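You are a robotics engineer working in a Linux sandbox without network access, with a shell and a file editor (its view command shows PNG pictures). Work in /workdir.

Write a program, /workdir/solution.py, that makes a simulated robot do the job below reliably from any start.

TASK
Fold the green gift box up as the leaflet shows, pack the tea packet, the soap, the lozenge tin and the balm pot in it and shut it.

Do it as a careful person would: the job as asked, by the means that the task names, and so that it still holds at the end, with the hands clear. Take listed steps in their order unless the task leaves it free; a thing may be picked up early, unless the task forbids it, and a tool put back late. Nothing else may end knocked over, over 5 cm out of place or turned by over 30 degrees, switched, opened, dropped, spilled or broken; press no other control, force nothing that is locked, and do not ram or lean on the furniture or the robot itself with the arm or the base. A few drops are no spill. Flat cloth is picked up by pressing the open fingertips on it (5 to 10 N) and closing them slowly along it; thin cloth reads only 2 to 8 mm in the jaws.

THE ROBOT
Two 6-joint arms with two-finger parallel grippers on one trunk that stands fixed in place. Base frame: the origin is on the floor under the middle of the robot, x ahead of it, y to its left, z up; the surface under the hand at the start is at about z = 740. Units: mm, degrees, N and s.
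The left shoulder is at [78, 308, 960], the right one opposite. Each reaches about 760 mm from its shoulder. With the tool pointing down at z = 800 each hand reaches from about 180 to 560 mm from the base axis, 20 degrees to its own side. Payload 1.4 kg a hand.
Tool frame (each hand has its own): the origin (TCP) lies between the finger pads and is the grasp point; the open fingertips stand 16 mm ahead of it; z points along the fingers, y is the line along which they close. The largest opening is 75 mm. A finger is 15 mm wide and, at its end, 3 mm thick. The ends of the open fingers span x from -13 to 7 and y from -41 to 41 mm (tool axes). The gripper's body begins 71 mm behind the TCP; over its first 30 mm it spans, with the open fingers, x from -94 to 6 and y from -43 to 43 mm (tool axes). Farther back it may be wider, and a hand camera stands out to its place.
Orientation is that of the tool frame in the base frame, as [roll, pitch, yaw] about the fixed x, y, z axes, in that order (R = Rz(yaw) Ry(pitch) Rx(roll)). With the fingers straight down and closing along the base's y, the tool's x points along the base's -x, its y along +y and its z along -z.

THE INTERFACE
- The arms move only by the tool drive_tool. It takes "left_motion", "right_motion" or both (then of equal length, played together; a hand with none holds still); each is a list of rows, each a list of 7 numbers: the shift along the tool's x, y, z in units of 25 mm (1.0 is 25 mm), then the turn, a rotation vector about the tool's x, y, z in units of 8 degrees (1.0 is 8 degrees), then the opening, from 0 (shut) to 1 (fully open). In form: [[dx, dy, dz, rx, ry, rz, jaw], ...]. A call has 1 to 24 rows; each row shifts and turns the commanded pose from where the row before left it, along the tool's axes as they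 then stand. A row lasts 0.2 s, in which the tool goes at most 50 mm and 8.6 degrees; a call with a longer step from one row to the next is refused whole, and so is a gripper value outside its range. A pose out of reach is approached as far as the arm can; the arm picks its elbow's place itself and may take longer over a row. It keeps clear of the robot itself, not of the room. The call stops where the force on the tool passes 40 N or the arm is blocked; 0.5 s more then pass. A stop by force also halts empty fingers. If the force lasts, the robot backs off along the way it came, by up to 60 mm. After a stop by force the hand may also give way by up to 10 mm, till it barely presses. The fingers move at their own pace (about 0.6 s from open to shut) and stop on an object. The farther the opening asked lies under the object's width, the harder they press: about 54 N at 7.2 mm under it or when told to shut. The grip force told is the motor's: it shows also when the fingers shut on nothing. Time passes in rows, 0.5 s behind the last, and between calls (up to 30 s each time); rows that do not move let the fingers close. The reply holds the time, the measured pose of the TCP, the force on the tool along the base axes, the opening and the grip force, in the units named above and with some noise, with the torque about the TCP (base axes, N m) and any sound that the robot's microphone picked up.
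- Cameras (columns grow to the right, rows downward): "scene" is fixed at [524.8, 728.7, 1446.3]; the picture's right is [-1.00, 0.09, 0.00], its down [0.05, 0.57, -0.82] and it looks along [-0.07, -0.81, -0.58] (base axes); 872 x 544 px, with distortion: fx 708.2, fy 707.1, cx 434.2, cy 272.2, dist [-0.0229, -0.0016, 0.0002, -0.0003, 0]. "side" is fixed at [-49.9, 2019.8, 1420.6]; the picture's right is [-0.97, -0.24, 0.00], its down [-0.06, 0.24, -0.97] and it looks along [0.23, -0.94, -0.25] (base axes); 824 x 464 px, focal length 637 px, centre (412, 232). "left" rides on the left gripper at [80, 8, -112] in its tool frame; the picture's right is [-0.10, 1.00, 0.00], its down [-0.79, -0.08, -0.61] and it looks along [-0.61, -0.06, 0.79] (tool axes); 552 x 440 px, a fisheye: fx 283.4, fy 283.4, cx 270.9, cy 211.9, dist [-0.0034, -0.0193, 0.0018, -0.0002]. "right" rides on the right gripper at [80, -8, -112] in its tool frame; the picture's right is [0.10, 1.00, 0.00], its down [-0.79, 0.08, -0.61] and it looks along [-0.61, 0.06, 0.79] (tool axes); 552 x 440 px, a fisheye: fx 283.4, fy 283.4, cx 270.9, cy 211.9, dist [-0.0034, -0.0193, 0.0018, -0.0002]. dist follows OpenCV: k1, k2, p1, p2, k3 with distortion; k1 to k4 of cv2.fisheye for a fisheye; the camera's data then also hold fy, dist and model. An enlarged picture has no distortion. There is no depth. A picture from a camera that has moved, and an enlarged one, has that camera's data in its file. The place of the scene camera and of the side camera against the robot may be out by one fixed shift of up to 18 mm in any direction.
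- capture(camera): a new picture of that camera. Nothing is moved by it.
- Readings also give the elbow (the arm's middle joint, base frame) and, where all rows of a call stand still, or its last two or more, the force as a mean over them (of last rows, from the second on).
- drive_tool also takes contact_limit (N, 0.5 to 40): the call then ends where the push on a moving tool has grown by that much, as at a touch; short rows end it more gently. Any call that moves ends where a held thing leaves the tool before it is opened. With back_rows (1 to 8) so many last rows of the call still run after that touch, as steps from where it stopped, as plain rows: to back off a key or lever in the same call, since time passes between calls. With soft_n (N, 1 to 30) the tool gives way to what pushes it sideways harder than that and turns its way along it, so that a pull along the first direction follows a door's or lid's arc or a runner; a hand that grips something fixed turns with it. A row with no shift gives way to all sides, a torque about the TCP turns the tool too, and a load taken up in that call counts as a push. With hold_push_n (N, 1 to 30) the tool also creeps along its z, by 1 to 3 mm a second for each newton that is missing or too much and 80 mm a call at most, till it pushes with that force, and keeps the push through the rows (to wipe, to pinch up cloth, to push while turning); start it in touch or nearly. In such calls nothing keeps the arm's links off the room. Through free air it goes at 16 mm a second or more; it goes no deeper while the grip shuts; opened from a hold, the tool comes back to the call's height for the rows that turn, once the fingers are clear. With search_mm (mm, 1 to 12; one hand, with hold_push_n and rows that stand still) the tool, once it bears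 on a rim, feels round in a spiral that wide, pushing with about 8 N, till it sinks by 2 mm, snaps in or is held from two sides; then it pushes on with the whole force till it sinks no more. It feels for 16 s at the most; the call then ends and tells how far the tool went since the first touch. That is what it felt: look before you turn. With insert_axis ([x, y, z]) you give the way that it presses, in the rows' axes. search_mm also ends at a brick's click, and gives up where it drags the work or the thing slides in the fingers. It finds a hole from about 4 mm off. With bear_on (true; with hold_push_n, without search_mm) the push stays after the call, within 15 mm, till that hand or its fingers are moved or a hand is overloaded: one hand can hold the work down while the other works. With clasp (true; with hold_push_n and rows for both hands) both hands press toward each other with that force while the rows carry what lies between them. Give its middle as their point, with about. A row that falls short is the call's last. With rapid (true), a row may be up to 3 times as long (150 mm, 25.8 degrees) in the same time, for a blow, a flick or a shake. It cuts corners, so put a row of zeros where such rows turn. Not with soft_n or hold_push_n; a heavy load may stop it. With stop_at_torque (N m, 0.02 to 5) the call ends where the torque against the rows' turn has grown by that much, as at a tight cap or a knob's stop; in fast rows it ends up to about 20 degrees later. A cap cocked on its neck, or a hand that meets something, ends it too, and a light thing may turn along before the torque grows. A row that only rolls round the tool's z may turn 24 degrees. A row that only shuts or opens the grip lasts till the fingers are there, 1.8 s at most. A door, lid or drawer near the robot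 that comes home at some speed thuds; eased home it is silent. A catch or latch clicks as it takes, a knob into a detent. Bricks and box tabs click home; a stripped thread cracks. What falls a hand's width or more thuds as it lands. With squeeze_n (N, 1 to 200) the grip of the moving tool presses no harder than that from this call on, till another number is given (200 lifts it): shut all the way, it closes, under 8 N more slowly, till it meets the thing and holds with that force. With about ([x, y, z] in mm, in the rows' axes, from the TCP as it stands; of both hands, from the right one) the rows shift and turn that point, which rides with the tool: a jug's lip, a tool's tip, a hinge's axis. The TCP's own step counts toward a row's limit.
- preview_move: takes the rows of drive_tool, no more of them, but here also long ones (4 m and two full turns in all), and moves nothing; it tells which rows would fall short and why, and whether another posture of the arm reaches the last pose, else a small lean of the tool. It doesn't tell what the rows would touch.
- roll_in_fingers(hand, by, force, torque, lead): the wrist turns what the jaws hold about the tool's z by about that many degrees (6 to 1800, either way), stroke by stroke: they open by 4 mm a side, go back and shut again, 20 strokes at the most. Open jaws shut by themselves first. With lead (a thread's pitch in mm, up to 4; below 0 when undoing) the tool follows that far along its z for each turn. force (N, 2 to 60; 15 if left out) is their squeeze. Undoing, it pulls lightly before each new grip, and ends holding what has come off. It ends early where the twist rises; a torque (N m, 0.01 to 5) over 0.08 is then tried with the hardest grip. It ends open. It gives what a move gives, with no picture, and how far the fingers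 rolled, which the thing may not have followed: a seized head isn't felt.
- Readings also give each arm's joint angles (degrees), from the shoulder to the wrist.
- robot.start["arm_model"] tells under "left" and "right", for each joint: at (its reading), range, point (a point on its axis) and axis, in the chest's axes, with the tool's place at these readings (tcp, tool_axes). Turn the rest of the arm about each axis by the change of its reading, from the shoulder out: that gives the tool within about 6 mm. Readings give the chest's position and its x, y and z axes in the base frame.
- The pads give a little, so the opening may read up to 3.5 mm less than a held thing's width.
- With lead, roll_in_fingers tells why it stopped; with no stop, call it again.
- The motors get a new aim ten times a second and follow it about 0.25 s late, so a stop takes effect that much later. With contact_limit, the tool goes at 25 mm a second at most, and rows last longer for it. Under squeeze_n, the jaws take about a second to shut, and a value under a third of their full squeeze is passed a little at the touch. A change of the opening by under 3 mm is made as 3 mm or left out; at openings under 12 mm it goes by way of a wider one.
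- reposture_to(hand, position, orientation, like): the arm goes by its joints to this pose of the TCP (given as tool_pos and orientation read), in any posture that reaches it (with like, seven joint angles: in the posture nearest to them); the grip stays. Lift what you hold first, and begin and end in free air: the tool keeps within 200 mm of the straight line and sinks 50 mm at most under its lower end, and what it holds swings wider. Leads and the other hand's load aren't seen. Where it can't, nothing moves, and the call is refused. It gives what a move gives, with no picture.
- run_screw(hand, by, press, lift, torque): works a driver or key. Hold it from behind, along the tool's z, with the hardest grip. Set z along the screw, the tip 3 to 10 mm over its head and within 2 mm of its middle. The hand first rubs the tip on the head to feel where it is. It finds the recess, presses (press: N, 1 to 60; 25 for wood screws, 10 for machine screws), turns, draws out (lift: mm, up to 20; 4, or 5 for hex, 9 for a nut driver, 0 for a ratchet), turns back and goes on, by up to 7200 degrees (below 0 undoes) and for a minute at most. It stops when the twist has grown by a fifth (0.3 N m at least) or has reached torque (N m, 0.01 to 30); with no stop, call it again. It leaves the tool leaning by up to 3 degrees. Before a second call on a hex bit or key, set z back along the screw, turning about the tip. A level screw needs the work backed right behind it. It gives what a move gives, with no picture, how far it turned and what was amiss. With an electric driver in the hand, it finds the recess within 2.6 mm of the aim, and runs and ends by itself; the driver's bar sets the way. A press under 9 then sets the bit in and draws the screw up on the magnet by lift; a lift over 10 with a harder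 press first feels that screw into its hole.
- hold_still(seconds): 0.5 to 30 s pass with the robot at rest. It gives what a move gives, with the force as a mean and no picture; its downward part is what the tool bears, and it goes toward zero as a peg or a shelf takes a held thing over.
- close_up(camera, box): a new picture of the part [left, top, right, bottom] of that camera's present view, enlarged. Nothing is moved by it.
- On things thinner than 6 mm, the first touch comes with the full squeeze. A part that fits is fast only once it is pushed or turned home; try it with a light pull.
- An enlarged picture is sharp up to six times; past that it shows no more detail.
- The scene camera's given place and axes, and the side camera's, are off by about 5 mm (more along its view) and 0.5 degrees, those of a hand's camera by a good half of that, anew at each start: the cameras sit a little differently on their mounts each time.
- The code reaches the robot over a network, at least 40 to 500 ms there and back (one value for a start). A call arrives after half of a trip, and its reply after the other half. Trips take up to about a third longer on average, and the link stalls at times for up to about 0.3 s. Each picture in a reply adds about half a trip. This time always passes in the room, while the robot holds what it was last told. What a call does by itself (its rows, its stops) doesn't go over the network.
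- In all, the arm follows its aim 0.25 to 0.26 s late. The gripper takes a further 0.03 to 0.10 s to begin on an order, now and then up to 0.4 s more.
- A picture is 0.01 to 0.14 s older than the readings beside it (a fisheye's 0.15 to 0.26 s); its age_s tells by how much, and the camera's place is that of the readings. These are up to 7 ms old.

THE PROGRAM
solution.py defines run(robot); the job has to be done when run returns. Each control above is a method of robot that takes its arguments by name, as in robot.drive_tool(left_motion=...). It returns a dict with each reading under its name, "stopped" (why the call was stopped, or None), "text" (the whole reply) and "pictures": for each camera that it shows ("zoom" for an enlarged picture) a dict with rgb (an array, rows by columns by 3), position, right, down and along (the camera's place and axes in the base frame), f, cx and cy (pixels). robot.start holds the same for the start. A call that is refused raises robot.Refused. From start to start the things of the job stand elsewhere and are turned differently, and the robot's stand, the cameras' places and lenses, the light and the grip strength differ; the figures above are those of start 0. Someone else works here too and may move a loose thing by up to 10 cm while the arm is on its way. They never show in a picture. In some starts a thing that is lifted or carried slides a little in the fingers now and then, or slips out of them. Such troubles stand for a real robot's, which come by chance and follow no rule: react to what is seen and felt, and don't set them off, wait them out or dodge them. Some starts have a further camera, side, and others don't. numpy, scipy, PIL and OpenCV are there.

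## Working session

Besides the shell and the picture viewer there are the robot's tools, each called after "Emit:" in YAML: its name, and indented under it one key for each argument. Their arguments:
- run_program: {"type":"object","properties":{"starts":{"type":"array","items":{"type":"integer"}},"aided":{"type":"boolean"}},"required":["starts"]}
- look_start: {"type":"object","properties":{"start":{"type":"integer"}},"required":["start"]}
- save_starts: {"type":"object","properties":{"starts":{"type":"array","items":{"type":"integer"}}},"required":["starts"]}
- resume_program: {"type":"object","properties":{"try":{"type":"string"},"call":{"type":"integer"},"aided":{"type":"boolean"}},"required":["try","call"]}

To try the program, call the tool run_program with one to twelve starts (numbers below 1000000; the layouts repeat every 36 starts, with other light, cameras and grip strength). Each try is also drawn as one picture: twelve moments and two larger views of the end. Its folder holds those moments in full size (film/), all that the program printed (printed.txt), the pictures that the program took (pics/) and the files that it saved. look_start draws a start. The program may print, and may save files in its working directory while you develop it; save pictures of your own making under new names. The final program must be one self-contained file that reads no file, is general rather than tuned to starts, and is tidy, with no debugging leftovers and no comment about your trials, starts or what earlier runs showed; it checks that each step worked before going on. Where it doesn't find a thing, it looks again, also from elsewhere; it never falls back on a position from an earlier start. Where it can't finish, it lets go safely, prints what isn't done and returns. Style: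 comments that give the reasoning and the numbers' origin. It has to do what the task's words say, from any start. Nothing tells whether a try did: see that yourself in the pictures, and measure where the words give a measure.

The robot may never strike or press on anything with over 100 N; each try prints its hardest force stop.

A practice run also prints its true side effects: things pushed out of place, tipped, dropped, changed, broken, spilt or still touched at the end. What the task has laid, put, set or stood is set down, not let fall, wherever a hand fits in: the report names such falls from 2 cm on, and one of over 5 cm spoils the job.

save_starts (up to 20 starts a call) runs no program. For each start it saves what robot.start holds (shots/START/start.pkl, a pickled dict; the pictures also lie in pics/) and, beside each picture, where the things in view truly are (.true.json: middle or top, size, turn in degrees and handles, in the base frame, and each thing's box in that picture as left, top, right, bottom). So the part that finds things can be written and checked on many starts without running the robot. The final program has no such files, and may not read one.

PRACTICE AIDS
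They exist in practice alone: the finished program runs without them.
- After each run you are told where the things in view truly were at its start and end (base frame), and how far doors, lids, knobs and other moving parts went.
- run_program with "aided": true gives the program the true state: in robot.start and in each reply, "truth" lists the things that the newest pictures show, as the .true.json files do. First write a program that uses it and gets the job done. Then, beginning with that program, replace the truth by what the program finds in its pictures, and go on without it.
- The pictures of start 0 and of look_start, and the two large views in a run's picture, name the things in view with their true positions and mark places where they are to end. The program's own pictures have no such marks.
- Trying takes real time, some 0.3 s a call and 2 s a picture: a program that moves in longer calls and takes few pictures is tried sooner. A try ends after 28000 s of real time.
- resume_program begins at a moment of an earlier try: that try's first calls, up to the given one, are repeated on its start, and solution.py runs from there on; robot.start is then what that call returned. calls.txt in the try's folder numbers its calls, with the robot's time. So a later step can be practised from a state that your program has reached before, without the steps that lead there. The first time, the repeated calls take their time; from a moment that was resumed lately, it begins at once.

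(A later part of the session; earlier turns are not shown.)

```bash
cd /workdir/src; cat c_see.py
```

```text
# --------------------------------------------------------------------------
# Pictures
# --------------------------------------------------------------------------

# One open finger's outline in its hand's picture, as lines in tool axes with the
# number of points to take on each; averaged from pictures of both hands.
FINGER_LINES = [((6.7, 57.3, -45.7), (6.1, 44.2, -12.9), 10),
                ((6.1, 44.2, -12.9), (5.5, 40.2, 12.8), 8),
                ((4.9, 39.6, 15.7), (4.3, 38.0, 15.9), 3),
                ((2.5, 37.5, 15.9), (-7.4, 37.0, 13.7), 3),
                ((-7.4, 37.0, 13.7), (-41.1, 38.1, -28.2), 12)]


def corners(xs, ys, zs):
    return [(x, y, z) for x in xs for y in ys for z in zs]


def hand_parts(width):
    """Corners (tool axes) of the two fingers, the gripper's body and the wrist."""
    fingers = [corners((-9, 6), (s * width / 2, s * (width / 2 + 3)), [16])
               + corners((-62, 7), (s * width / 2, s * (width / 2 + 23)), (-54, -70)) for s in (1, -1)]
    return [np.array(part, float) for part in (
        *fingers, corners((-100, 7), (-62, 62), (-70, -90)),
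        corners((-85, 0), (-42, 42), (-90, -260)))]


class Picture:
    """A picture and its lens. `pose` is the camera's as given, until it is corrected."""

    DIRECTIONS = 12   # edge directions told apart

    def __init__(self, data, arm=None):
        self.data, self.arm = data, arm
        self.rgb = np.asarray(data["rgb"], np.float32)
        self.given = frame(data["right"], data["down"], data["along"], data["position"])
        self.pose = self.given
        self.clear = np.ones(self.rgb.shape[:2], np.uint8)   # 0 where the robot is in the way
        self.green = cv2.GaussianBlur(self.rgb[..., 1] - self.rgb[..., 0], (0, 0), 0.6)
        # The card has a fifth to a third more green than red; wood has less.
        self.card = ((self.green > 0.14 * self.rgb[..., 1] + 2)
                     & (self.rgb[..., 1] > 0.95 * self.rgb[..., 2]))

    def pixels(self, points, pose=None):
        """Columns and rows at which points of the base frame show."""
        pose = self.pose if pose is None else pose
        x, y, z = np.moveaxis((points - pose[:3, 3]) @ pose[:3, :3], -1, 0)
        data = self.data
        k = data.get("dist")
        if data.get("model") == "fisheye":
            off = np.hypot(x, y) + 1e-9
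            angle = np.minimum(np.arctan2(off, z), 1.7)
            scale = angle * np.polyval([*k[3::-1], 1], angle ** 2) / off
        else:
            scale = 1 / np.maximum(z, 1.0)
            if k is not None:
                scale *= np.polyval([k[1], k[0], 1], np.minimum((x * x + y * y) * scale ** 2, 2))
        return np.stack([data["f"] * x * scale + data["cx"] - 0.5,
                         data.get("fy", data["f"]) * y * scale + data["cy"] - 0.5], -1)

    def per_mm(self, points):
        return self.data["f"] / np.linalg.norm(points - self.pose[:3, 3], axis=-1)

    def edge_pixels(self, points, along, pose=None):
        """Where edge points show, and the edges' normals in the picture."""
        at = self.pixels(points, pose)
        run = unit(self.pixels(points + 0.1 * along, pose) - at)
        return at, np.stack([-run[..., 1], run[..., 0]], -1)

    @staticmethod
    def sample(image, at):
        """The image at a grid of pixels, 0 outside it."""
        at = at.astype(np.float32)
        return cv2.remap(image, at[..., 0], at[..., 1], cv2.INTER_LINEAR)

    def cells(self, at):
        """Rows and columns for looking pixels up; what is outside goes to the border."""
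        size = self.clear.shape
        return tuple(np.clip(np.round(at[..., 1 - k]), 0, size[k] - 1).astype(int) for k in (0, 1))

    def mask_robot(self, arms):
        """Mark the border and what the hands and forearms hide."""
        self.clear[:] = 1
        for arm in arms:
            pose = arm.pose
            _, points, _ = arm.chain(arm.joints + arm.offsets)
            cube = np.array(corners(*[(-35, 35)] * 3))
            links = [np.vstack([points[k] + cube, points[k + 1] + cube]) for k in (1, 2)]
            for part in [apply(pose, part) for part in hand_parts(arm.width)] + links:
                # Midpoints too, since a fisheye bends straight edges.
                part = ((part[:, None] + part) / 2).reshape(-1, 3)
                part = part[unit(part - self.pose[:3, 3]) @ self.pose[:3, 2] > 0.1]
                if len(part) > 2:
                    cv2.fillConvexPoly(self.clear, cv2.convexHull(self.pixels(part).astype(np.int32)), 0)
        if self.data.get("model") == "fisheye":
            rows, columns = np.indices(self.clear.shape)
            # The corners beyond this radius are black.
            self.clear[np.hypot(columns - self.data["cx"], rows - self.data["cy"]) > self.data["f"]] = 0
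        self.clear = cv2.erode(self.clear, np.ones((9, 9)), borderValue=0)

    def map_edges(self):
        """For each direction, every pixel's distance to where green ends that way."""
        near = np.ones((5, 5), np.uint8)
        level = np.maximum(cv2.dilate(self.green, near), 6) / (cv2.dilate(np.uint8(self.card), near) + 1e-6)
        fall = [-cv2.Sobel(self.green, cv2.CV_32F, *order) / 8 / level for order in ((1, 0), (0, 1))]
        # An edge loses at least a sixth of the green from one pixel to the next.
        edges = cv2.Canny(*(np.int16(1000 * np.clip(f, -5, 5)) for f in fall), 130, 190, L2gradient=True) > 0
        facing = heading(*fall)
        step = 360 / self.DIRECTIONS
        self.distances = np.array([
            cv2.distanceTransform(np.uint8(~(edges & (np.abs(wrap(facing - k * step)) < step))), cv2.DIST_L2, 3)
            for k in range(self.DIRECTIONS)])

    def edge_distance(self, at, normals):
        """Distance to the nearest like edge, and whether the place can be seen."""
        direction = np.round(heading(normals[..., 0], normals[..., 1]) * self.DIRECTIONS / 360)
        cells = self.cells(at)
        return self.distances[(direction.astype(int) % self.DIRECTIONS, *cells)], self.clear[cells] > 0

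    def steepest_fall(self, image, at, normals, reach):
        """Along each normal: where the image falls most, and its values before and after."""
        steps = np.arange(-reach - 1.5, reach + 1.6, 0.25)
        profile = self.sample(image, at[:, None] + normals[:, None] * steps[:, None])
        fall = cv2.blur(profile[:, 3:-9] - profile[:, 9:-3], (3, 1))
        best, rows = fall.argmax(1), np.arange(len(at))
        return steps[6:-6][best], profile[rows, best], profile[rows, best + 12]


def find_mount(picture, mount):
    """A hand camera's true place on its hand, from the outline of the open fingers.

    None where they do not stand out dark against what lies behind them.
    """
    points, along = [], []
    for a, b, count in FINGER_LINES:
        points += [np.add(a, np.subtract(b, a) * (k + 0.5) / count) for k in range(count)]
        along += [unit(np.subtract(b, a))] * count
    points = np.vstack([points, np.multiply(points, (1, -1, 1))])
    along = np.vstack([along, np.multiply(along, (-1, 1, -1))])
    darkness, error = -picture.rgb.max(2), np.zeros(6)
    for reach in (22, 12, 6, 3, 2):
        at, normals = picture.edge_pixels(points, along, mount @ nudge(error))
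        offset, inside, outside = picture.steepest_fall(darkness, at, normals, reach)
        found, sharp = at + normals * offset[:, None], outside < 1.2 * inside - 3

        def misses(values):
            miss = ((picture.pixels(points, mount @ nudge(values)) - found) * normals).sum(1)
            return np.r_[miss * sharp, values[:3] / 8, values[3:] / 0.6]

        fit = least_squares(misses, error, loss="cauchy", f_scale=max(0.5, reach / 5))
        error = fit.x
    return mount @ nudge(error) if np.mean(sharp & (np.abs(fit.fun[:-6]) < 1)) > 0.8 else None


# --------------------------------------------------------------------------
# Following the blank, and the arms' errors along with it
# --------------------------------------------------------------------------

class Tracker:
    """A Kalman filter that is fed the blank's edges as the cameras show them.

    The hands lie up to 15 mm and 5 degrees off their readings. The blank is a
    known shape on a known plane, so every picture of it also tells about those
    errors, and they are part of the state.
    """

    PLACE = slice(0, 3)     # the base's x, y and heading
    ANGLES = slice(3, 17)   # the folds
    SCENE = slice(17, 23)   # the scene camera's shift and turn
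    # For each arm: six joint offsets, six values of passing play, its footing.
    ARMS = {"left": 23, "right": 41}
    PLAY = np.array([0.2, 0.2, 0.25, 0.4, 0.4, 0.4])   # scatter between pictures, degrees

    def __init__(self, rig):
        self.rig = rig
        self.state = np.zeros(59)
        arm = np.r_[[1.0, 1.5, 2, 2, 2.5, 2], self.PLAY, [2.0] * 3, [0.4] * 3]
        self.spread = np.diag(np.r_[[20.0, 20, 4], [0.3] * 14, [12.0] * 3, [0.5] * 3, arm, arm] ** 2)
        pictures = rig.robot.start["pictures"]
        self.given_mounts = {arm.name: inv(arm.reading) @ Picture(pictures[arm.name]).given
                             for arm in rig.arms}
        self.mounts = {}

    @property
    def pose(self):
        x, y, yaw = self.state[self.PLACE]
        return shift(x, y, TABLE + HALF) @ turn(UP * yaw)

    def poses(self):
        return panel_poses(self.pose, self.state[self.ANGLES])

    def angle(self, fold):
        return self.state[3 + FOLDS.index(fold)]

    def doubt(self, fold):
        return np.sqrt(self.spread.diagonal()[3 + FOLDS.index(fold)])

    def fold_frame(self, fold):
        """Origin amid the fold, y along it, x the way its flap points when flat."""
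        panel = PANELS[fold]
        return (self.poses()[NAMES.index(panel.parent)]
                @ frame(panel.out, np.cross(UP, panel.out), UP, panel.hinge))

    def forget(self, first, values, doubts):
        part = slice(first, first + len(values))
        self.state[part] = values
        self.spread[part, :] = self.spread[:, part] = 0
        self.spread[part, part] = np.diag(np.square(doubts))

    def expect(self, fold, angle=None, doubt=3.0):
        """Say what a fold's angle should be after a move (None: as it was)."""
        self.forget(3 + FOLDS.index(fold), [self.angle(fold) if angle is None else angle], [doubt])

    def expect_place(self, pose=None, doubt=8.0):
        """Say where the base should be after a move (None: where it was)."""
        pose = self.pose if pose is None else pose
        self.forget(0, [*pose[:2, 3], heading(*pose[:2, 0])], [doubt, doubt, doubt / 3])

    def place_cameras(self, *pictures):
        """Pass the state on to the arms and the pictures.

        Each picture also learns which part of the state moves its camera, and how.
        """
        for arm in self.rig.arms:
            errors = self.state[self.ARMS[arm.name]:]
            arm.offsets, arm.footing = errors[:6] + errors[6:12], nudge(errors[12:18], WORK)
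        for picture in pictures:
            arm = picture.arm
            if arm is None:
                picture.pose = nudge(self.state[self.SCENE], picture.given[:3, 3]) @ picture.given
                picture.part, picture.twists = self.SCENE, nudge_twists(picture.pose[:3, 3])
                continue
            given = self.given_mounts[arm.name]
            joints = arm.solve(picture.given @ inv(given), arm.joints)[0]
            tool, points, axes = arm.chain(joints + arm.offsets)
            picture.pose = arm.footing @ tool @ self.mounts.get(arm.name, given)
            picture.part = slice(self.ARMS[arm.name], self.ARMS[arm.name] + 18)
            picture.twists = np.vstack([twists(points, axes)] * 2 + [nudge_twists(WORK)])

    def prepare(self, data, arm=None):
        picture = Picture(data, arm)
        if arm and arm.name not in self.mounts and arm.width > WIDE - 0.6:
            mount = find_mount(picture, self.given_mounts[arm.name])
            if mount is not None:
                self.mounts[arm.name] = mount
        self.place_cameras(picture)
        picture.mask_robot(self.rig.arms)
        return picture

    def capture(self, arm=None):
        """A new picture from an arm's camera, or else from the scene camera."""
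        name = arm.name if arm else "scene"
        return self.prepare(self.rig.robot.capture(camera=name)["pictures"][name], arm)

    def close_up(self, points):
        """The part of the scene camera's view that holds the points, enlarged."""
        whole = Picture(self.rig.robot.start["pictures"]["scene"])
        self.place_cameras(whole)
        at, size = whole.pixels(points), np.array(whole.clear.shape[::-1])
        low = np.clip(at.min(0) - 20, 0, size - 60)
        box = [int(v) for v in (*low, *np.clip(at.max(0) + 20, low + 50, size - 1))]
        return self.prepare(self.rig.robot.close_up(camera="scene", box=box)["pictures"]["zoom"])

    def outline(self):
        """All corners of all panels."""
        return np.vstack([apply(pose, np.c_[panel.outline, np.zeros(len(panel.outline))])
                          for pose, panel in zip(self.poses(), PANELS.values())])

    def look(self, *arms, scene=False):
        """Take pictures and learn from them. False where they do not fit the blank."""
        pictures = [self.capture(arm) for arm in arms]
        return self.learn(pictures + [self.close_up(self.outline())] if scene else pictures)

    def edges(self, picture, chosen=True):
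        return showing_edges(self.poses(), picture.pose[:3, 3], picture.data["f"],
                             np.broadcast_to(chosen, len(EDGE_OWNERS)))

    def find_flat_blank(self, picture):
        """Match the flat outline to the green in a plan view. Gives the share that fits."""
        cell = 5.0
        x, y = np.meshgrid(np.arange(-250, 1150, cell), np.arange(-950, 950, cell))
        at = picture.pixels(np.stack([x, y, np.full_like(x, TABLE)], -1))
        # Green speaks for the blank, bare table against it, hidden places say nothing.
        plan = picture.sample(np.float32(np.where(picture.card, 1, -1) * picture.clear), at)
        best = (-np.inf,)
        for yaw in range(0, 360, 3):
            stencil = np.zeros((131, 131), np.float32)
            for panel in PANELS.values():
                outline = panel.outline @ turn(UP * yaw)[:2, :2].T / cell + 65
                cv2.fillPoly(stencil, [np.int32(np.round(outline))], 1)
            _, score, _, (column, row) = cv2.minMaxLoc(cv2.matchTemplate(plan, stencil, cv2.TM_CCORR))
            best = max(best, (score / stencil.sum(), x[0, column + 65], y[row + 65, 0], yaw))
        self.forget(0, best[1:], [15, 15, 3])
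        return best[0]

    def search_place(self, pictures, chosen, reach):
        """Slide and turn the model over the table to where most chosen edges agree."""
        steps = np.linspace(-1, 1, 13)
        slides = np.array(corners(steps, steps, [0.0]))
        while reach > 2:
            turns = [turn(UP * step * reach / 3, self.pose[:3, 3]) for step in steps]
            # Where the edges leave a choice, the smaller change wins.
            scores = -2 * (np.square(slides).sum(1) + np.square(steps)[:, None])
            for picture in pictures:
                points, along, _ = self.edges(picture, chosen)
                normals = picture.edge_pixels(points, along)[1]
                slack = 1.5 + reach / 5 * picture.per_mm(points)
                for row, turned in zip(scores, turns):
                    distance, clear = picture.edge_distance(
                        picture.pixels(apply(turned, points) + reach * slides[:, None]), normals)
                    row += (np.maximum(0, 1 - distance / slack) * clear).sum(1)
            spin, slide = np.unravel_index(scores.argmax(), scores.shape)
            self.state[self.PLACE] += reach * np.r_[slides[slide, :2], steps[spin] / 3]
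            reach /= 4

    def search_angle(self, pictures, k, chosen, doubt):
        """Swing fold k to where most of the chosen edges agree."""
        expected, step = self.state[3 + k], max(1.0, doubt / 8)
        best = (-np.inf, expected)
        for angle in np.arange(max(-20, expected - 3 * doubt), min(170, expected + 3 * doubt), step):
            self.state[3 + k] = angle
            score = -((angle - expected) / doubt) ** 2
            for picture in pictures:
                points, along, _ = self.edges(picture, chosen)
                distance, clear = picture.edge_distance(*picture.edge_pixels(points, along))
                slack = 1.5 + (1 + step / 2) * picture.per_mm(points)
                score += (np.maximum(-0.2, 1 - distance / slack) * clear).sum()
            best = max(best, (score, angle))
        self.state[3 + k] = best[1]

    def measure(self, picture, reach):
        """Pixels from the model's edges to the picture's (nan: none), and their slopes."""
        points, along, index = self.edges(picture)
        at, normals = picture.edge_pixels(points, along)
        seen = picture.clear[picture.cells(at)] > 0
        points, index, at, normals = points[seen], index[seen], at[seen], normals[seen]
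        slope = np.zeros((len(points), len(self.state)))
        if not seen.any():
            return np.zeros(0), slope
        offset, inside, outside = picture.steepest_fall(picture.green, at, normals, reach)
        offset[(inside < 5) | (outside > 0.5 * inside)] = np.nan
        pull = np.stack([((picture.pixels(points + 0.1 * e) - at) * normals).sum(1) * 10
                         for e in np.eye(3)], 1)
        wrench = np.hstack([pull, np.cross(points, pull)])
        folds = np.array([self.fold_frame(fold) for fold in FOLDS])
        slope[:, self.PLACE] = wrench @ nudge_twists(self.pose[:3, 3])[[0, 1, 5]].T
        slope[:, self.ANGLES] = (wrench @ twists(folds[:, :3, 3], -folds[:, :3, 1]).T
                                 * MOVED_BY[EDGE_OWNERS[index]])
        slope[:, picture.part] = -wrench @ picture.twists.T
        return offset, slope

    def learn(self, pictures):
        """Fit the state to the pictures. False, with nothing changed, where it does not fit."""
        for picture in pictures:
            picture.map_edges()
            if picture.arm:
                self.forget(self.ARMS[picture.arm.name] + 6, np.zeros(6), self.PLAY)
        self.place_cameras(*pictures)
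        before, weight = self.state.copy(), np.linalg.inv(self.spread)

        # Coarse: the place from the panels that are known, then the others in turn.
        doubts = np.sqrt(self.spread.diagonal()[self.ANGLES])
        unsure = doubts > 4
        drift, camera = np.eye(len(self.state), 2), pictures[0].twists
        drift[pictures[0].part] = -(camera[:, :3] + np.cross(camera[:, 3:], self.pose[:3, 3]))[:, :2]
        reach = 3 * np.sqrt((drift.T @ self.spread @ drift).diagonal().max())
        self.search_place(pictures, ~(MOVED_BY & unsure).any(1)[EDGE_OWNERS], max(reach, 6))
        for k in np.flatnonzero(unsure):
            unsure[k] = False
            panels = MOVED_BY[:, k] & ~(MOVED_BY & unsure).any(1)
            self.search_angle(pictures, k, panels[EDGE_OWNERS], doubts[k])

        # Fine: Gauss-Newton steps on the distances to the edges, in pixels.
        for reach in (8, 6, 4, 3, 2, 2, 2):
            offset, slope = map(np.concatenate, zip(*(self.measure(p, reach) for p in pictures)))
            agree = np.abs(offset) < 1.2
            trust = np.nan_to_num(1 / (1 + (offset / (reach / 3)) ** 2))
            total = weight + slope.T @ (slope * trust[:, None])
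            self.state += np.linalg.solve(
                total, slope.T @ np.nan_to_num(trust * offset) + weight @ (before - self.state))
            self.place_cameras(*pictures)

        self.agreement = int(agree.sum()), len(agree)
        if agree.sum() < max(25, 0.55 * len(agree)):
            self.state = before
            self.place_cameras(*pictures)
            return False
        self.spread = np.linalg.inv(total)
        return True
```

```bash
cd /workdir/src; cat d_job.py y_draw.py z_dev.py e1.py mk lg mos.py off.py
```

```text
# --------------------------------------------------------------------------
# The job
# --------------------------------------------------------------------------

def pad(side, width):
    """The tip of one finger's pad (tool axes); side is +1 or -1 along the tool's y."""
    return TIP + [0, side * width / 2, 0]


def hand(point, closing, pointing=-UP, at=TIP):
    """The tool's pose with its point `at` at a point, and its y and z as given."""
    x = unit(np.cross(closing, pointing))
    return frame(x, np.cross(unit(pointing), x), unit(pointing), point) @ shift(*-np.asarray(at))


def easy_side(arm, point, closing):
    """+1 or -1: which way along a line the tool's y takes less roll of the wrist."""
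    return 1 if np.cross(UP, arm.outward(point)) @ closing > 0 else -1


def leaning(arm, point, closing, least=0, at=TIP):
    """The most upright pose at a point that the arm reaches, leaning away from it."""
    closing = closing * easy_side(arm, point, closing)
    for tilt in range(least, 61, 5):
        pose = hand(point, closing, at=at)
        pose = turn(np.cross(arm.outward(point), UP) * tilt, point) @ pose
        if arm.reaches(pose, shift(*arm.outward(point) * 15 + UP * 30) @ pose):
            return pose
    raise Trouble(f"the {arm.name} hand does not reach {np.round(point)}")


def set_after(peak):
    """The angle that a fold keeps: the card springs back by about half."""
    return max(0.0, 0.53 * (peak - 4))


class Job:
    def __init__(self, robot):
        self.rig = Rig(robot)
        self.left, self.right = self.rig.arms
        self.box = Tracker(self.rig)

    def at(self, x, y, z=0.0):
        """A point given in the box's axes."""
        return apply(self.box.pose, (x, y, z))

    def clearance(self):
        """A height at which the fingertips pass over the box and the goods."""
        return max(self.box.outline()[:, 2].max(), TABLE + 30) + 40

    def go(self, arm, pose, jaw=None):
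        self.rig.travel(arm, pose, self.clearance(), jaw)

    def park(self, arm):
        point = arm.points[0] * [1, 1, 0] + [230, 0 if arm is self.left else -130, TABLE + 200]
        self.go(arm, leaning(arm, point, np.cross(UP, arm.outward(point))), WIDE)

    def look(self, *arms, scene=False):
        if not self.box.look(*arms, scene=scene):
            self.box.expect_place(doubt=35)
            if not self.box.look(*arms, scene=True):
                raise Trouble("the box is lost from sight")

    def view(self, arm, target, roll=0.0, tilt=0, height=110.0):
        """Bring the hand's camera to where it looks at a point of the table."""
        closing = turn(UP * roll)[:3, :3] @ np.cross(UP, arm.outward(target))
        point = target + UP * height
        over = np.linalg.norm((point - arm.points[0])[:2]) - 560
        self.go(arm, leaning(arm, point - arm.outward(point) * max(over, 0), closing, tilt), WIDE)

    def survey(self):
        """Find the blank, and learn the hands' errors from views of it."""
        picture = self.box.prepare(self.rig.robot.start["pictures"]["scene"])
        if self.box.find_flat_blank(picture) < 0.3 or not self.box.learn([picture]):
            raise Trouble("the blank is not to be seen")
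        for x, y, roll, tilt in ((0, 120, 0, 0), (60, 0, 75, 0), (60, 180, -75, 25)):
            self.view(self.right, self.at(x, y), roll, tilt)
            self.look(self.right)
        self.park(self.right)
        for x, y, roll in ((60, -170, 0), (0, -150, -60)):
            self.view(self.left, self.at(x, y), roll)
            self.look(self.left)
        self.park(self.left)
        self.look(scene=True)

    def slide(self, goal, spot=(0, 0)):
        """Push the blank over the table under both fingertips of the right hand."""
        arm = self.right
        point = self.at(*spot, HALF)
        start = leaning(arm, point, np.cross(UP, arm.outward(point)))
        grip = inv(self.box.pose) @ start
        end = goal @ grip
        force = 7 * (0.6 * unit((end - start)[:3, 3]) - UP)
        self.go(arm, shift(0, 0, 15) @ start, WIDE)
        self.rig.move(arm, start, Way(start, force=-7 * UP), Way(start, force=force),
                      Way(end, force=force), speed=15, spin=4)
        note('slid')
        self.rig.move(arm, arm.pose, shift(0, 0, 20) @ arm.pose)
        self.box.expect_place(goal, 12)
        self.rig.move(arm, shift(0, 0, 100) @ goal @ grip)
        self.look(arm, scene=True)

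    def pinch(self, fold, most_tilt=40.0, squeeze=14.0, press=22.0, along=0.0, ease=4.0):
        """Turn a flap up between one finger on its parent and one behind its edge."""
        arm, box = self.right, self.box
        panel = PANELS[fold]
        length = ((panel.outline - panel.hinge[:2]) @ panel.out[:2]).max()
        place = box.fold_frame(fold)
        side = easy_side(arm, place[:3, 3], place[:3, 0])

        def way(tilt, width, jaw, push=0.0, height=0.0, back=0.0):
            foot = pad(-side, width)
            pose = hand((-inside, along, HALF + height), side * np.array([cos(tilt), 0, sin(tilt)]),
                        (sin(tilt), 0, -cos(tilt)), foot)
            return Way(place @ pose, jaw, place[:3, :3] @ (-back, 0, -push), foot)

        def foothold():
            return min(WIDE - 6 - length * max(0, cos(box.angle(fold))), length + 6)

        inside = foothold()
        top = length * sin(box.angle(fold))
        self.go(arm, way(0, WIDE, WIDE, height=max(top + 15, 40)).pose, WIDE)
        self.look(arm)
        place, start, inside = box.fold_frame(fold), box.angle(fold), foothold()
        first = -2 if start < 8 else 2
        self.rig.move(arm, way(first, WIDE, WIDE, height=top + 8))
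        self.rig.settle(arm)
        self.rig.move(arm, way(first, WIDE, WIDE, height=-2), way(first, WIDE, WIDE, height=-2),
                      way(first, WIDE, WIDE, press)._replace(at=TIP if start < 8 else pad(-side, WIDE)), speed=20)
        note('down')
        width = inside + length * max(0, cos(start))
        self.rig.move(arm, way(first, width, width - 9, press)._replace(at=arm.way.at), squeeze_n=squeeze)
        note('squeezed')
        # While the edge sticks to the pad, tilting the hand about the inner fingertip
        # turns the flap; once it leans far enough on the pad it slides and the jaws shut.
        ways, tilt, peak = [], 4, start
        while tilt < most_tilt and arm.reaches(way(tilt + 4, width, width, press, back=ease)):
            tilt += 4
            lead = np.degrees(np.arcsin(min(0.9, sin(start) + inside * sin(tilt) / length)))
            width = min(width, inside * cos(tilt) + length * cos(max(lead, start - tilt)))
            peak = max(peak, tilt + lead)
            ways.append(way(tilt, width - 3, width - 12, press, back=ease))
            if lead > 50 and tilt >= 24:
                break
        self.rig.move(arm, *ways)
        note(f'tilted {tilt} w{width:.0f}')
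        if arm.grip < 5 and peak > 55:
            self.rig.move(arm, *(way(tilt, w, w - 4, press, back=ease / 2) for w in np.arange(arm.width - 5, 8, -6)))
            peak = min(175, tilt + np.degrees(np.arccos(max(-1, -inside * cos(tilt) / length))))
        note(f'peak {peak:.0f}', snap=True)
        width = arm.width
        opening = [way(tilt, w, w, 6) for w in np.linspace(width, WIDE, int((WIDE - width) / 15) + 2)[1:]]
        self.rig.move(arm, *opening, way(tilt, WIDE, WIDE, height=15), way(tilt / 2, WIDE, WIDE, height=length + 15),
                      way(0, WIDE, WIDE, height=length + 50))
        box.expect_place()
        box.expect(fold, (start + set_after(peak)) / 2, 8 + abs(set_after(peak) - start) / 4)
        for child in FOLDS:
            if PANELS[child].parent == fold:
                box.expect(child)
        self.look(arm, scene=True)


def overlay(tr, pic, scale=1.5):
    im=cv2.resize(np.uint8(pic.rgb[:,:,::-1]),None,fx=scale,fy=scale,interpolation=cv2.INTER_CUBIC).copy()
    cs,_=cv2.findContours(pic.clear,cv2.RETR_LIST,cv2.CHAIN_APPROX_SIMPLE)
    cv2.drawContours(im,[np.int32(c*scale) for c in cs],-1,(255,128,0),1)
    p,al,_=tr.edges(pic); at,n=pic.edge_pixels(p,al)
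    if not hasattr(pic,'distances'): pic.map_edges()
    d,seen=pic.edge_distance(at,n)
    if seen.any():
        off,i,o=pic.steepest_fall(pic.green,at[seen],n[seen],2); ok=(i>5)&(o<.5*i)&(np.abs(off)<1.2)
        for u,k in zip(at[seen],ok): cv2.circle(im,tuple(int(v) for v in (u+.5)*scale),2,(0,255,255) if k else (0,0,255),-1)
    return im
TRUE={'front':'front wall','top':'wall top','inner':'inner wall','back':'back wall','tuck':'lid flap','right wing':'right lid wing','left wing':'left lid wing'}
SHORT={f:(''.join(w[0] for w in f.split()) if ' ' in f else f[:3]) for f in FOLDS}
def true_box(truth):
    th={t['name']:t for t in truth}; b=th.get('green gift box')
    if b is None: return None
    A=[(0,0)];B=[b['centre'][:2]]
    for n,p in [('front wall',(0,-75.6)),('right side',(86.3,0)),('left side',(-86.3,0)),('back wall',(0,75.6))]:
        if 'green gift box '+n in th: A.append(p); B.append(th['green gift box '+n]['pivot'][:2])
    A=np.array(A,float);B=np.array(B,float); a=A-A.mean(0); bb=B-B.mean(0)
    y0=np.radians(b['yaw']); w=15000
    yaw=np.degrees(np.arctan2((a[:,0]*bb[:,1]-a[:,1]*bb[:,0]).sum()+w*np.sin(y0),(a*bb).sum()+w*np.cos(y0)))
    return np.r_[B.mean(0)-turn(UP*yaw)[:2,:2]@A.mean(0),yaw%360]
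def true_angles(truth):
    th={t['name']:t for t in truth}
    return {f:th['green gift box '+TRUE.get(f,f)]['now'] for f in FOLDS if 'green gift box '+TRUE.get(f,f) in th}
def restore(s,robot):
    robot.start={**s['start'],'pictures':{k:{**v,'rgb':np.zeros(v['shape'],'u1')} for k,v in s['cams'].items()}}
    job=Job(robot)
    for a,d in zip(job.rig.arms,s['arms']): a.__dict__.update(d); a.way=Way(*a.way)
    job.box.__dict__.update(s['box']); job.__dict__.update(s['job'])
    return job
import pickle,base64,zlib,traceback,time
np.set_printoptions(precision=1,suppress=True,linewidth=200)
LOG=open('log.txt','w')
def log(*a): print(*a,file=LOG); LOG.flush()
class Proxy:
    def __init__(s,robot,n=0): s.robot=robot; s.start=robot.start; s.truth=robot.start.get('truth'); s.n=n; s.t=0; s.stops=''
    def __getattr__(s,name):
        if name=='Refused': return s.robot.Refused
        def call(**kw):
            s.n+=1; r=getattr(s.robot,name)(**kw); s.truth=r.get('truth',s.truth); s.t=r.get('t',s.t)
            if name=='drive_tool':
                odd=[l[:150] for l in r['text'].split('\n') if not l.startswith(('t:','left_','right_','chest','left joints','right joints','stops so far'))]
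                if odd: log('  NOTE',s.n,odd)
            return r
        return call
def fmt(a): return ' '.join(f'{SHORT[f]}:{v:.0f}' for f,v in a.items() if abs(v)>1.5)
def truth_text():
    t=JOB.rig.robot.truth
    if not t: return ''
    b=true_box(t); tl=[x['tilt'] for x in t if x['name']=='green gift box']
    return '| '+(' '.join(f'{v:.0f}' for v in b)+(f' tilt{tl[0]}' if tl[0]>1 else '') if b is not None else '')+' '+fmt(true_angles(t))
def snapshot(name,pts=None):
    p=JOB.box.close_up(JOB.box.outline() if pts is None else pts); cv2.imwrite(f's{JOB.rig.robot.n:04d}_{name.split()[0]}.jpg',np.uint8(p.rgb[:,:,::-1]))
def note(tag,snap=False,arm=None):
    arms=arm if isinstance(arm,tuple) else (arm or JOB.right,)
    if snap and SNAPS: snapshot(tag,apply(arms[0].pose,TIP)+np.array(corners((-70,70),(-70,70),(-10,70))))
    out=[]
    for a in arms:
        B=inv(JOB.box.pose); i=lambda v:','.join(f'{x:.0f}' for x in v)
        out.append(f'{a.name[0]}[{i(apply(B@a.pose,TIP))}] lag[{i(apply(B@a.way.pose,TIP)-apply(B@a.pose,TIP))}] F[{i(B[:3,:3]@a.force)}] w{a.width:.0f}/{a.grip:.0f}')
    log(JOB.rig.robot.n,tag,*out,truth_text())
SNAPS=True
def dump(job):
    r=job.rig.robot; job.rig.robot=None; s=dict(n=r.n,start={k:v for k,v in r.start.items() if k!='pictures'},
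        cams={k:{**{a:b for a,b in v.items() if a!='rgb'},'shape':v['rgb'].shape} for k,v in r.start['pictures'].items()},
        arms=[a.__dict__|{'way':tuple(a.way)} for a in job.rig.arms],box={k:v for k,v in job.box.__dict__.items() if k!='rig'},
        job={k:v for k,v in job.__dict__.items() if k not in('rig','left','right','box')}); job.rig.robot=r
    return pickle.dumps(s)
_learn=Tracker.learn
def learn(self,pictures):
    st=dump(JOB); s0=self.state.copy(); ok=_learn(self,pictures); r=JOB.rig.robot
    pickle.dump((st,[({k:v for k,v in p.data.items() if k!='rgb'},cv2.imencode('.jpg',np.uint8(p.rgb),[cv2.IMWRITE_JPEG_QUALITY,98,cv2.IMWRITE_JPEG_SAMPLING_FACTOR,cv2.IMWRITE_JPEG_SAMPLING_FACTOR_444])[1],p.arm and p.arm.name) for p in pictures],r.truth),open(f'k{r.n:04d}.pk','wb'))
    err=''
    if r.truth:
        b=true_box(r.truth); ta=true_angles(r.truth); d={f:self.angle(f)-v for f,v in ta.items() if abs(self.angle(f)-v)>3}
        if d: err+=' ERR '+fmt(d)
        if b is not None and (np.hypot(*(self.state[:2]-b[:2]))>14 or abs(wrap(self.state[2]-b[2]))>2): err+=f' PLACE {b}'
    log(r.n,' look',''.join(p.arm.name[0] if p.arm else 's' for p in pictures),'' if ok else 'FAILED','%d/%d'%self.agreement,' '.join(f'{v:.0f}' for v in self.state[:3]%[1e9,-1e9,360]),fmt({f:self.angle(f) for f in FOLDS}),err)
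    return ok
Tracker.learn=learn
def run(robot):
    global JOB
    if CHECK:
        s=pickle.loads(zlib.decompress(base64.b64decode(CHECK))); JOB=restore(s,Proxy(robot,s['n']))
    else: JOB=Job(Proxy(robot))
    t0=time.time()
    try: script(JOB)
    except Exception: log(traceback.format_exc())
    log('end',JOB.rig.robot.t,'real',round(time.time()-t0))
def mark(name):
    JOB.rig.robot.hold_still(seconds=.5)
    open(f'ck_{name}.pk','wb').write(dump(JOB)); log('== mark',name,'call',JOB.rig.robot.n,'t',JOB.rig.robot.t)
def script(j):
    j.survey()
    G=shift(440,-230,TABLE+HALF)@turn(UP*180)
    for fold,kw in(('right side',{}),('left side',dict(squeeze=18)),('right wing',dict(squeeze=11)),('left wing',dict(ease=0)),('tuck',{})):
        log('--',fold,kw)
        for k in range(5):
            if j.box.angle(fold)>84: break
            if gap(j.box.pose,G)[0]>20 or gap(j.box.pose,G)[1]>6: j.slide(G,(0,30))
            j.pinch(fold,**kw)
        mark(fold.replace(' ',''))
#!/usr/bin/env python3
# mk script.py [run# mark] -> solution.py (dev build)
import sys,glob,base64,zlib,pickle,py_compile
s=''.join(open(f).read() for f in sorted(glob.glob('/workdir/src/[a-z]_*.py')))+open('/workdir/src/'+sys.argv[1]).read()
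ck=None
if len(sys.argv)>2:
    f=glob.glob(f'/workdir/runs/{sys.argv[2]}*/ck_{sys.argv[3]}.pk')[0]; b=open(f,'rb').read(); ck=base64.b64encode(zlib.compress(b)).decode(); print('resume',f.split('/')[-2],pickle.loads(b)['n'])
open('/workdir/solution.py','w').write(s+f'\nCHECK={ck!r}\n'); py_compile.compile('/workdir/solution.py',doraise=True)
#!/bin/bash
cd /workdir; n=$(ls runs | sort -V | tail -1 | cut -d_ -f1); for d in $(ls -d runs/${1:-$n}* | sort -V); do echo "== $d"; grep -v -E "${X:-NOTHING}" $d/log.txt | awk -v all=$A 'all || !/ look / || /ERR|FAILED|PLACE/' | grep -v -E "^ +[~^]+$" | cut -c1-200; tail -3 $d/printed.txt; done
import sys,glob,cv2,numpy as np,os,re
# usage: mos.py [run] pattern... -> /tmp/a.png
a=sys.argv[1:]
runs=sorted(glob.glob('/workdir/runs/*'),key=lambda d:int(os.path.basename(d).split('_')[0]))
d=runs[-1]
if a and re.fullmatch(r'-?\d+',a[0]):
    k=int(a.pop(0)); d=runs[k] if k<0 else [r for r in runs if int(os.path.basename(r).split('_')[0])==k][0]
cols=int(os.environ.get('C',3)); W=int(os.environ.get('W',1740))//cols; G=float(os.environ.get('G',.75))
fs=[f for p in a for f in sorted(glob.glob(f'{d}/{p}.jpg'))]
ims=[]
for f in fs:
    im=cv2.imread(f); H=int(W*.625); s=min(W/im.shape[1],H/im.shape[0])
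    im=cv2.resize(im,None,fx=s,fy=s,interpolation=cv2.INTER_AREA); o=np.zeros((H,W,3),'uint8'); o[:im.shape[0],:im.shape[1]]=(255*(im[:H,:W]/255.)**G)
    cv2.putText(o,os.path.basename(f)[:-4],(4,16),0,.55,(0,255,255),1); ims.append(o)
while len(ims)%cols: ims.append(np.zeros_like(ims[0]))
cv2.imwrite('/tmp/a.png',np.vstack([np.hstack(ims[i:i+cols]) for i in range(0,len(ims),cols)]))
import glob,pickle,os,sys,time,json
for _f in sorted(glob.glob('/workdir/src/[a-y]_*.py')): exec(compile(open(_f).read(),_f,'exec'))
np.set_printoptions(precision=1,suppress=True,linewidth=200)
def load(f):
    k=pickle.load(open(f+'.pkl','rb')); k['cam']['rgb']=cv2.imread(f+'.png')[:,:,::-1].copy(); return k
class Fake:
    def __init__(s,start): s.start=start
def shot(i):
    st=pickle.load(open(f'/workdir/shots/{i}/start.pkl','rb')); th={}
    for f in glob.glob(f'/workdir/shots/{i}/pics/*.true.json'):
        for t in json.load(open(f))['things']: th.setdefault(t['name'],t)
    return st,list(th.values())
def mosaic(ims,cols=3,W=1700):
    w=W//cols; ims=[cv2.resize(i,(w,int(w*i.shape[0]/i.shape[1])),interpolation=cv2.INTER_AREA) for i in ims]; H=max(i.shape[0] for i in ims)
    ims=[np.pad(i,((0,H-i.shape[0]),(0,0),(0,0))) for i in ims]
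    while len(ims)%cols: ims.append(ims[0]*0)
    cv2.imwrite('/tmp/a.png',np.vstack([np.hstack(ims[i:i+cols]) for i in range(0,len(ims),cols)]))
```

```bash
cd /workdir; ls; ls start0 start0/pics; ls runs; ls runs/018_start6 | head -30; cat runs/018_start6/log.txt | tail -70 | cut -c1-200
```

```text
__pycache__
dev
pics
runs
shots
solution.py
src
start0
start0:
pics

start0/pics:
000_left.json
000_left.png
000_right.json
000_right.png
000_scene.json
000_scene.png
000_side.json
000_side.png
003_start1
004_start4
005_start4
006_start0
007_start15
007_start25
008_start6
009_start13
010_start6
011_start6
012_start6
013_start6
014_start6
015_start6
016_start6
017_start6
018_start6
calls.txt
ck_leftside.pk
ck_leftwing.pk
ck_rightside.pk
ck_rightwing.pk
ck_tuck.pk
film
film.png
k0000.pk
k0002.pk
k0004.pk
k0007.pk
k0010.pk
k0012.pk
k0014.pk
k0020.pk
k0022.pk
k0032.pk
k0034.pk
k0044.pk
k0050.pk
k0052.pk
k0062.pk
k0064.pk
k0074.pk
k0076.pk
k0086.pk
k0089.pk
k0100.pk
k0102.pk
189  look r  90/106 443 -228 179 rs:84 rfe:-28 rbe:-29 rw:27 ls:59  ERR rw:4
193 down r[102,207,1] lag[-14,3,1] F[-3,0,21] w75/0 | 440 -224 179 rs:83 rfe:-28 rbe:-29 rw:23 ls:59
194 squeezed r[95,207,1] lag[-10,3,1] F[-1,0,20] w61/6 | 439 -224 179 rs:83 rfe:-28 rbe:-29 rw:23 ls:59
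195 tilted 28 w53 r[83,207,13] lag[-10,3,-1] F[6,0,19] w48/7 | 440 -224 179 rs:83 rfe:-28 rbe:-29 rw:64 ls:59
196 peak 81 r[83,207,13] lag[-10,3,-1] F[6,0,19] w48/7 | 440 -224 180 rs:83 rfe:-28 rbe:-29 rw:63 ls:59
199  look rs  430/470 443 -228 180 rs:84 rfe:-28 rbe:-29 rw:33 ls:59 
201  look r  93/111 443 -228 180 rs:84 rfe:-28 rbe:-29 rw:33 ls:59 
205 down r[100,206,2] lag[-14,4,0] F[-3,0,21] w75/0 | 440 -224 180 rs:83 rfe:-28 rbe:-29 rw:31 ls:59
206 squeezed r[96,207,2] lag[-12,3,-0] F[2,-0,21] w66/0 | 440 -224 179 rs:83 rfe:-28 rbe:-29 rw:31 ls:59
207 tilted 24 w51 r[78,206,10] lag[-7,4,0] F[-0,2,21] w43/0 | 439 -224 179 rs:83 rfe:-28 rbe:-29 rw:82 ls:59
209 peak 161 r[66,206,5] lag[-12,4,-1] F[5,-1,22] w16/2 | 439 -225 179 rs:83 rfe:-28 rbe:-29 rw:143 ls:59
212  look rs  433/467 442 -228 179 rs:84 rfe:-28 rbe:-29 rw:74 ls:59 
214  look r  110/120 442 -228 179 rs:84 rfe:-28 rbe:-29 rw:74 ls:59 
218 down r[85,207,2] lag[-13,3,0] F[-1,-0,20] w75/0 | 439 -225 179 rs:83 rfe:-28 rbe:-29 rw:73 ls:59
219 squeezed r[77,207,2] lag[-13,3,0] F[1,-1,22] w57/0 | 439 -225 179 rs:83 rfe:-28 rbe:-29 rw:73 ls:59
220 tilted 24 w60 r[65,206,10] lag[-5,4,2] F[7,-1,22] w47/0 | 438 -225 179 rs:83 rfe:-28 rbe:-29 rw:98 ls:59
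222 peak 175 r[49,206,3] lag[-10,4,0] F[-2,1,21] w10/22 | 438 -225 179 rs:83 rbe:-29 rw:169 ls:59
225  look rs  390/420 441 -229 179 rs:84 rfe:-28 rbe:-29 rw:86 ls:59 
== mark rightwing call 226 t 328.0
-- left wing {'ease': 0}
228  look r  87/107 441 -229 179 rs:84 rfe:-28 rbe:-29 rw:92 ls:59  ERR rw:3
232 down r[-86,209,-3] lag[-6,1,2] F[7,-2,23] w74/0 | 438 -225 179 rs:83 rbe:-29 rw:89 ls:59
233 squeezed r[-86,210,-3] lag[-4,0,3] F[-4,1,23] w71/10 | 439 -225 179 rs:83 rbe:-29 rw:89 ls:59
234 tilted 40 w59 r[-63,209,11] lag[-14,1,8] F[-5,-0,17] w47/0 | 439 -226 179 rs:83 rbe:-29 rw:89 ls:59 lw:14
236 peak 160 r[-47,211,-2] lag[-13,-1,6] F[-5,-2,17] w6/0 | 439 -226 179 rs:83 rbe:-29 rw:89 ls:59 lw:14
239  look rs  338/368 438 -230 179 rs:84 rfe:-28 rbe:-29 rw:91 ls:59 lw:18  ERR lw:4
241  look r  91/108 438 -230 179 rs:84 rfe:-28 rbe:-29 rw:91 ls:59 lw:18  ERR lw:4
245 down r[-85,211,0] lag[-6,-1,2] F[-4,2,22] w74/0 | 435 -226 179 rs:83 rbe:-29 rw:89 ls:59 lw:3
246 squeezed r[-78,210,0] lag[-9,-0,2] F[-3,0,22] w60/1 | 436 -226 179 rs:83 rbe:-29 rw:89 ls:59 lw:2
247 tilted 40 w50 r[-56,209,9] lag[-15,1,7] F[-5,0,16] w38/0 | 436 -226 179 rs:83 rbe:-29 rw:89 ls:59 lw:10
249 peak 162 r[-43,211,-1] lag[-14,-1,4] F[-5,-4,16] w7/0 | 436 -227 179 rs:83 rbe:-29 rw:89 ls:59 lw:10
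252  look rs  351/377 436 -231 179 rs:84 rfe:-28 rbe:-29 rw:90 ls:59 lw:15  ERR lw:5
254  look r  89/106 436 -231 179 rs:84 rfe:-28 rbe:-29 rw:90 ls:59 lw:14  ERR lw:5
258 down r[-87,210,0] lag[-4,-0,2] F[3,-0,22] w75/0 | 434 -227 178 rs:83 rbe:-29 rw:89 ls:59 lw:10
259 squeezed r[-85,212,1] lag[-3,-2,1] F[-1,0,23] w72/13 | 434 -227 178 rs:83 rbe:-29 rw:89 ls:59 lw:14
260 tilted 40 w52 r[-66,211,15] lag[-7,-1,1] F[-7,1,13] w50/6 | 434 -227 178 rs:83 rbe:-29 rw:89 ls:59 lw:82
261 peak 83 r[-66,211,15] lag[-7,-1,1] F[-7,1,13] w50/6 | 434 -227 178 rs:83 rbe:-29 rw:89 ls:59 lw:82
264  look rs  352/378 431 -228 177 rs:84 rfe:-28 rbe:-29 rw:90 ls:59 lw:43 
266  look r  100/113 431 -228 177 rs:84 rfe:-28 rbe:-29 rw:90 ls:59 lw:43 
270 down r[-80,210,1] lag[-1,-0,1] F[-4,1,22] w75/0 | 428 -224 177 rs:83 rbe:-29 rw:89 ls:58 lw:5
271 squeezed r[-73,210,-0] lag[-5,0,2] F[2,-2,21] w60/1 | 428 -224 177 rs:83 rbe:-29 rw:89 ls:58 lw:4
272 tilted 24 w53 r[-57,208,6] lag[-10,2,5] F[-6,-1,17] w43/0 | 428 -224 177 rs:83 rbe:-29 rw:89 ls:58 lw:18
274 peak 171 r[-41,209,-0] lag[-9,1,4] F[-6,-1,14] w10/0 | 428 -224 177 rs:83 rbe:-29 rw:89 ls:58 lw:18
277  look rs  381/416 426 -228 176 rs:84 rfe:-28 rbe:-29 rw:90 ls:59 lw:24  ERR lw:5
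279  look r  92/110 426 -228 176 rs:84 rfe:-28 rbe:-29 rw:90 ls:59 lw:24  ERR lw:5
283 down r[-84,211,1] lag[-5,-1,1] F[-4,0,23] w75/0 | 423 -225 176 rs:83 rbe:-29 rw:89 ls:58 lw:19
284 squeezed r[-84,211,1] lag[-3,-1,1] F[-2,0,22] w74/11 | 423 -225 176 rs:83 rbe:-29 rw:89 ls:58 lw:20
285 tilted 32 w52 r[-64,212,10] lag[-8,-2,4] F[-4,-1,15] w46/3 | 418 -221 173 rs:83 rbe:-28 rw:88 ls:58 lw:64
287 peak 160 r[-58,215,9] lag[2,-5,-5] F[-7,-2,17] w35/11 | 410 -220 171 rs:83 rbe:-28 rw:88 ls:58 lw:55
290  look rs  373/400 410 -222 170 rs:84 rfe:-28 rbe:-29 rw:90 ls:59 lw:37 
== mark leftwing call 291 t 416.2
-- tuck {}
293 slid r[-40,30,1] lag[3,2,-0] F[0,-1,6] w74/0 | 448 -226 173 rs:83 rfe:-28 rbe:-28 ls:58
297  look rs  488/555 450 -229 173 rs:84 rfe:-28 rbe:-29 rw:90 ls:59 lw:36 
299  look r  108/128 450 -229 173 rs:84 rfe:-28 rbe:-29 rw:90 ls:59 lw:36 
303 down r[1,278,-1] lag[-1,-1,1] F[-3,1,22] w74/0 | 447 -225 173 rs:83 rbe:-28 rw:88 ls:58 lw:35
304 squeezed r[-0,275,-1] lag[0,-1,0] F[-3,2,20] w68/13 | 447 -228 173 rs:83 rbe:-28 rw:88 ls:58 lw:35
305 tilted 40 w58 r[0,261,17] lag[-0,-0,2] F[4,8,22] w53/6 | 447 -228 173 tuc:69 rs:83 rbe:-28 rw:88 ls:58 lw:35
306 peak 66 r[0,261,17] lag[-0,-0,2] F[4,8,22] w53/6 | 448 -222 173 tuc:62 rs:83 rbe:-28 rw:88 ls:58 lw:35
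309  look rs  454/493 451 -220 173 tuc:33 rs:84 rfe:-28 rbe:-29 rw:90 ls:59 lw:36 
311 slid r[20,45,2] lag[-14,-4,-1] F[-1,-2,5] w75/0 | 439 -230 173 rs:83 rfe:-28 rbe:-28 ls:58
315  look rs  511/550 441 -234 173 tuc:33 rs:84 rfe:-28 rbe:-29 rw:90 ls:59 lw:36 
317  look r  122/137 441 -234 173 tuc:33 rs:84 rfe:-28 rbe:-29 rw:90 ls:59 lw:36 
321 down r[7,270,2] lag[-7,1,0] F[-4,2,22] w75/0 | 438 -230 173 tuc:32 rs:83 rbe:-28 rw:88 ls:58 lw:35
322 squeezed r[7,267,1] lag[-7,0,1] F[-1,0,22] w71/8 | 438 -230 173 tuc:33 rs:83 rbe:-28 rw:88 ls:58 lw:35
323 tilted 24 w51 r[7,251,9] lag[-7,4,1] F[2,5,23] w50/0 | 438 -230 173 tuc:89 rs:83 rbe:-28 rw:88 ls:58 lw:35
325 peak 164 r[8,234,2] lag[-8,2,0] F[-2,5,24] w14/13 | 438 -230 173 tuc:164 rs:83 rbe:-28 rw:88 ls:58 lw:35
328  look rs  403/435 441 -233 173 tuc:85 rs:84 rfe:-28 rbe:-29 rw:90 ls:59 lw:36 
== mark tuck call 329 t 468.3
end 468.3 real 812
```

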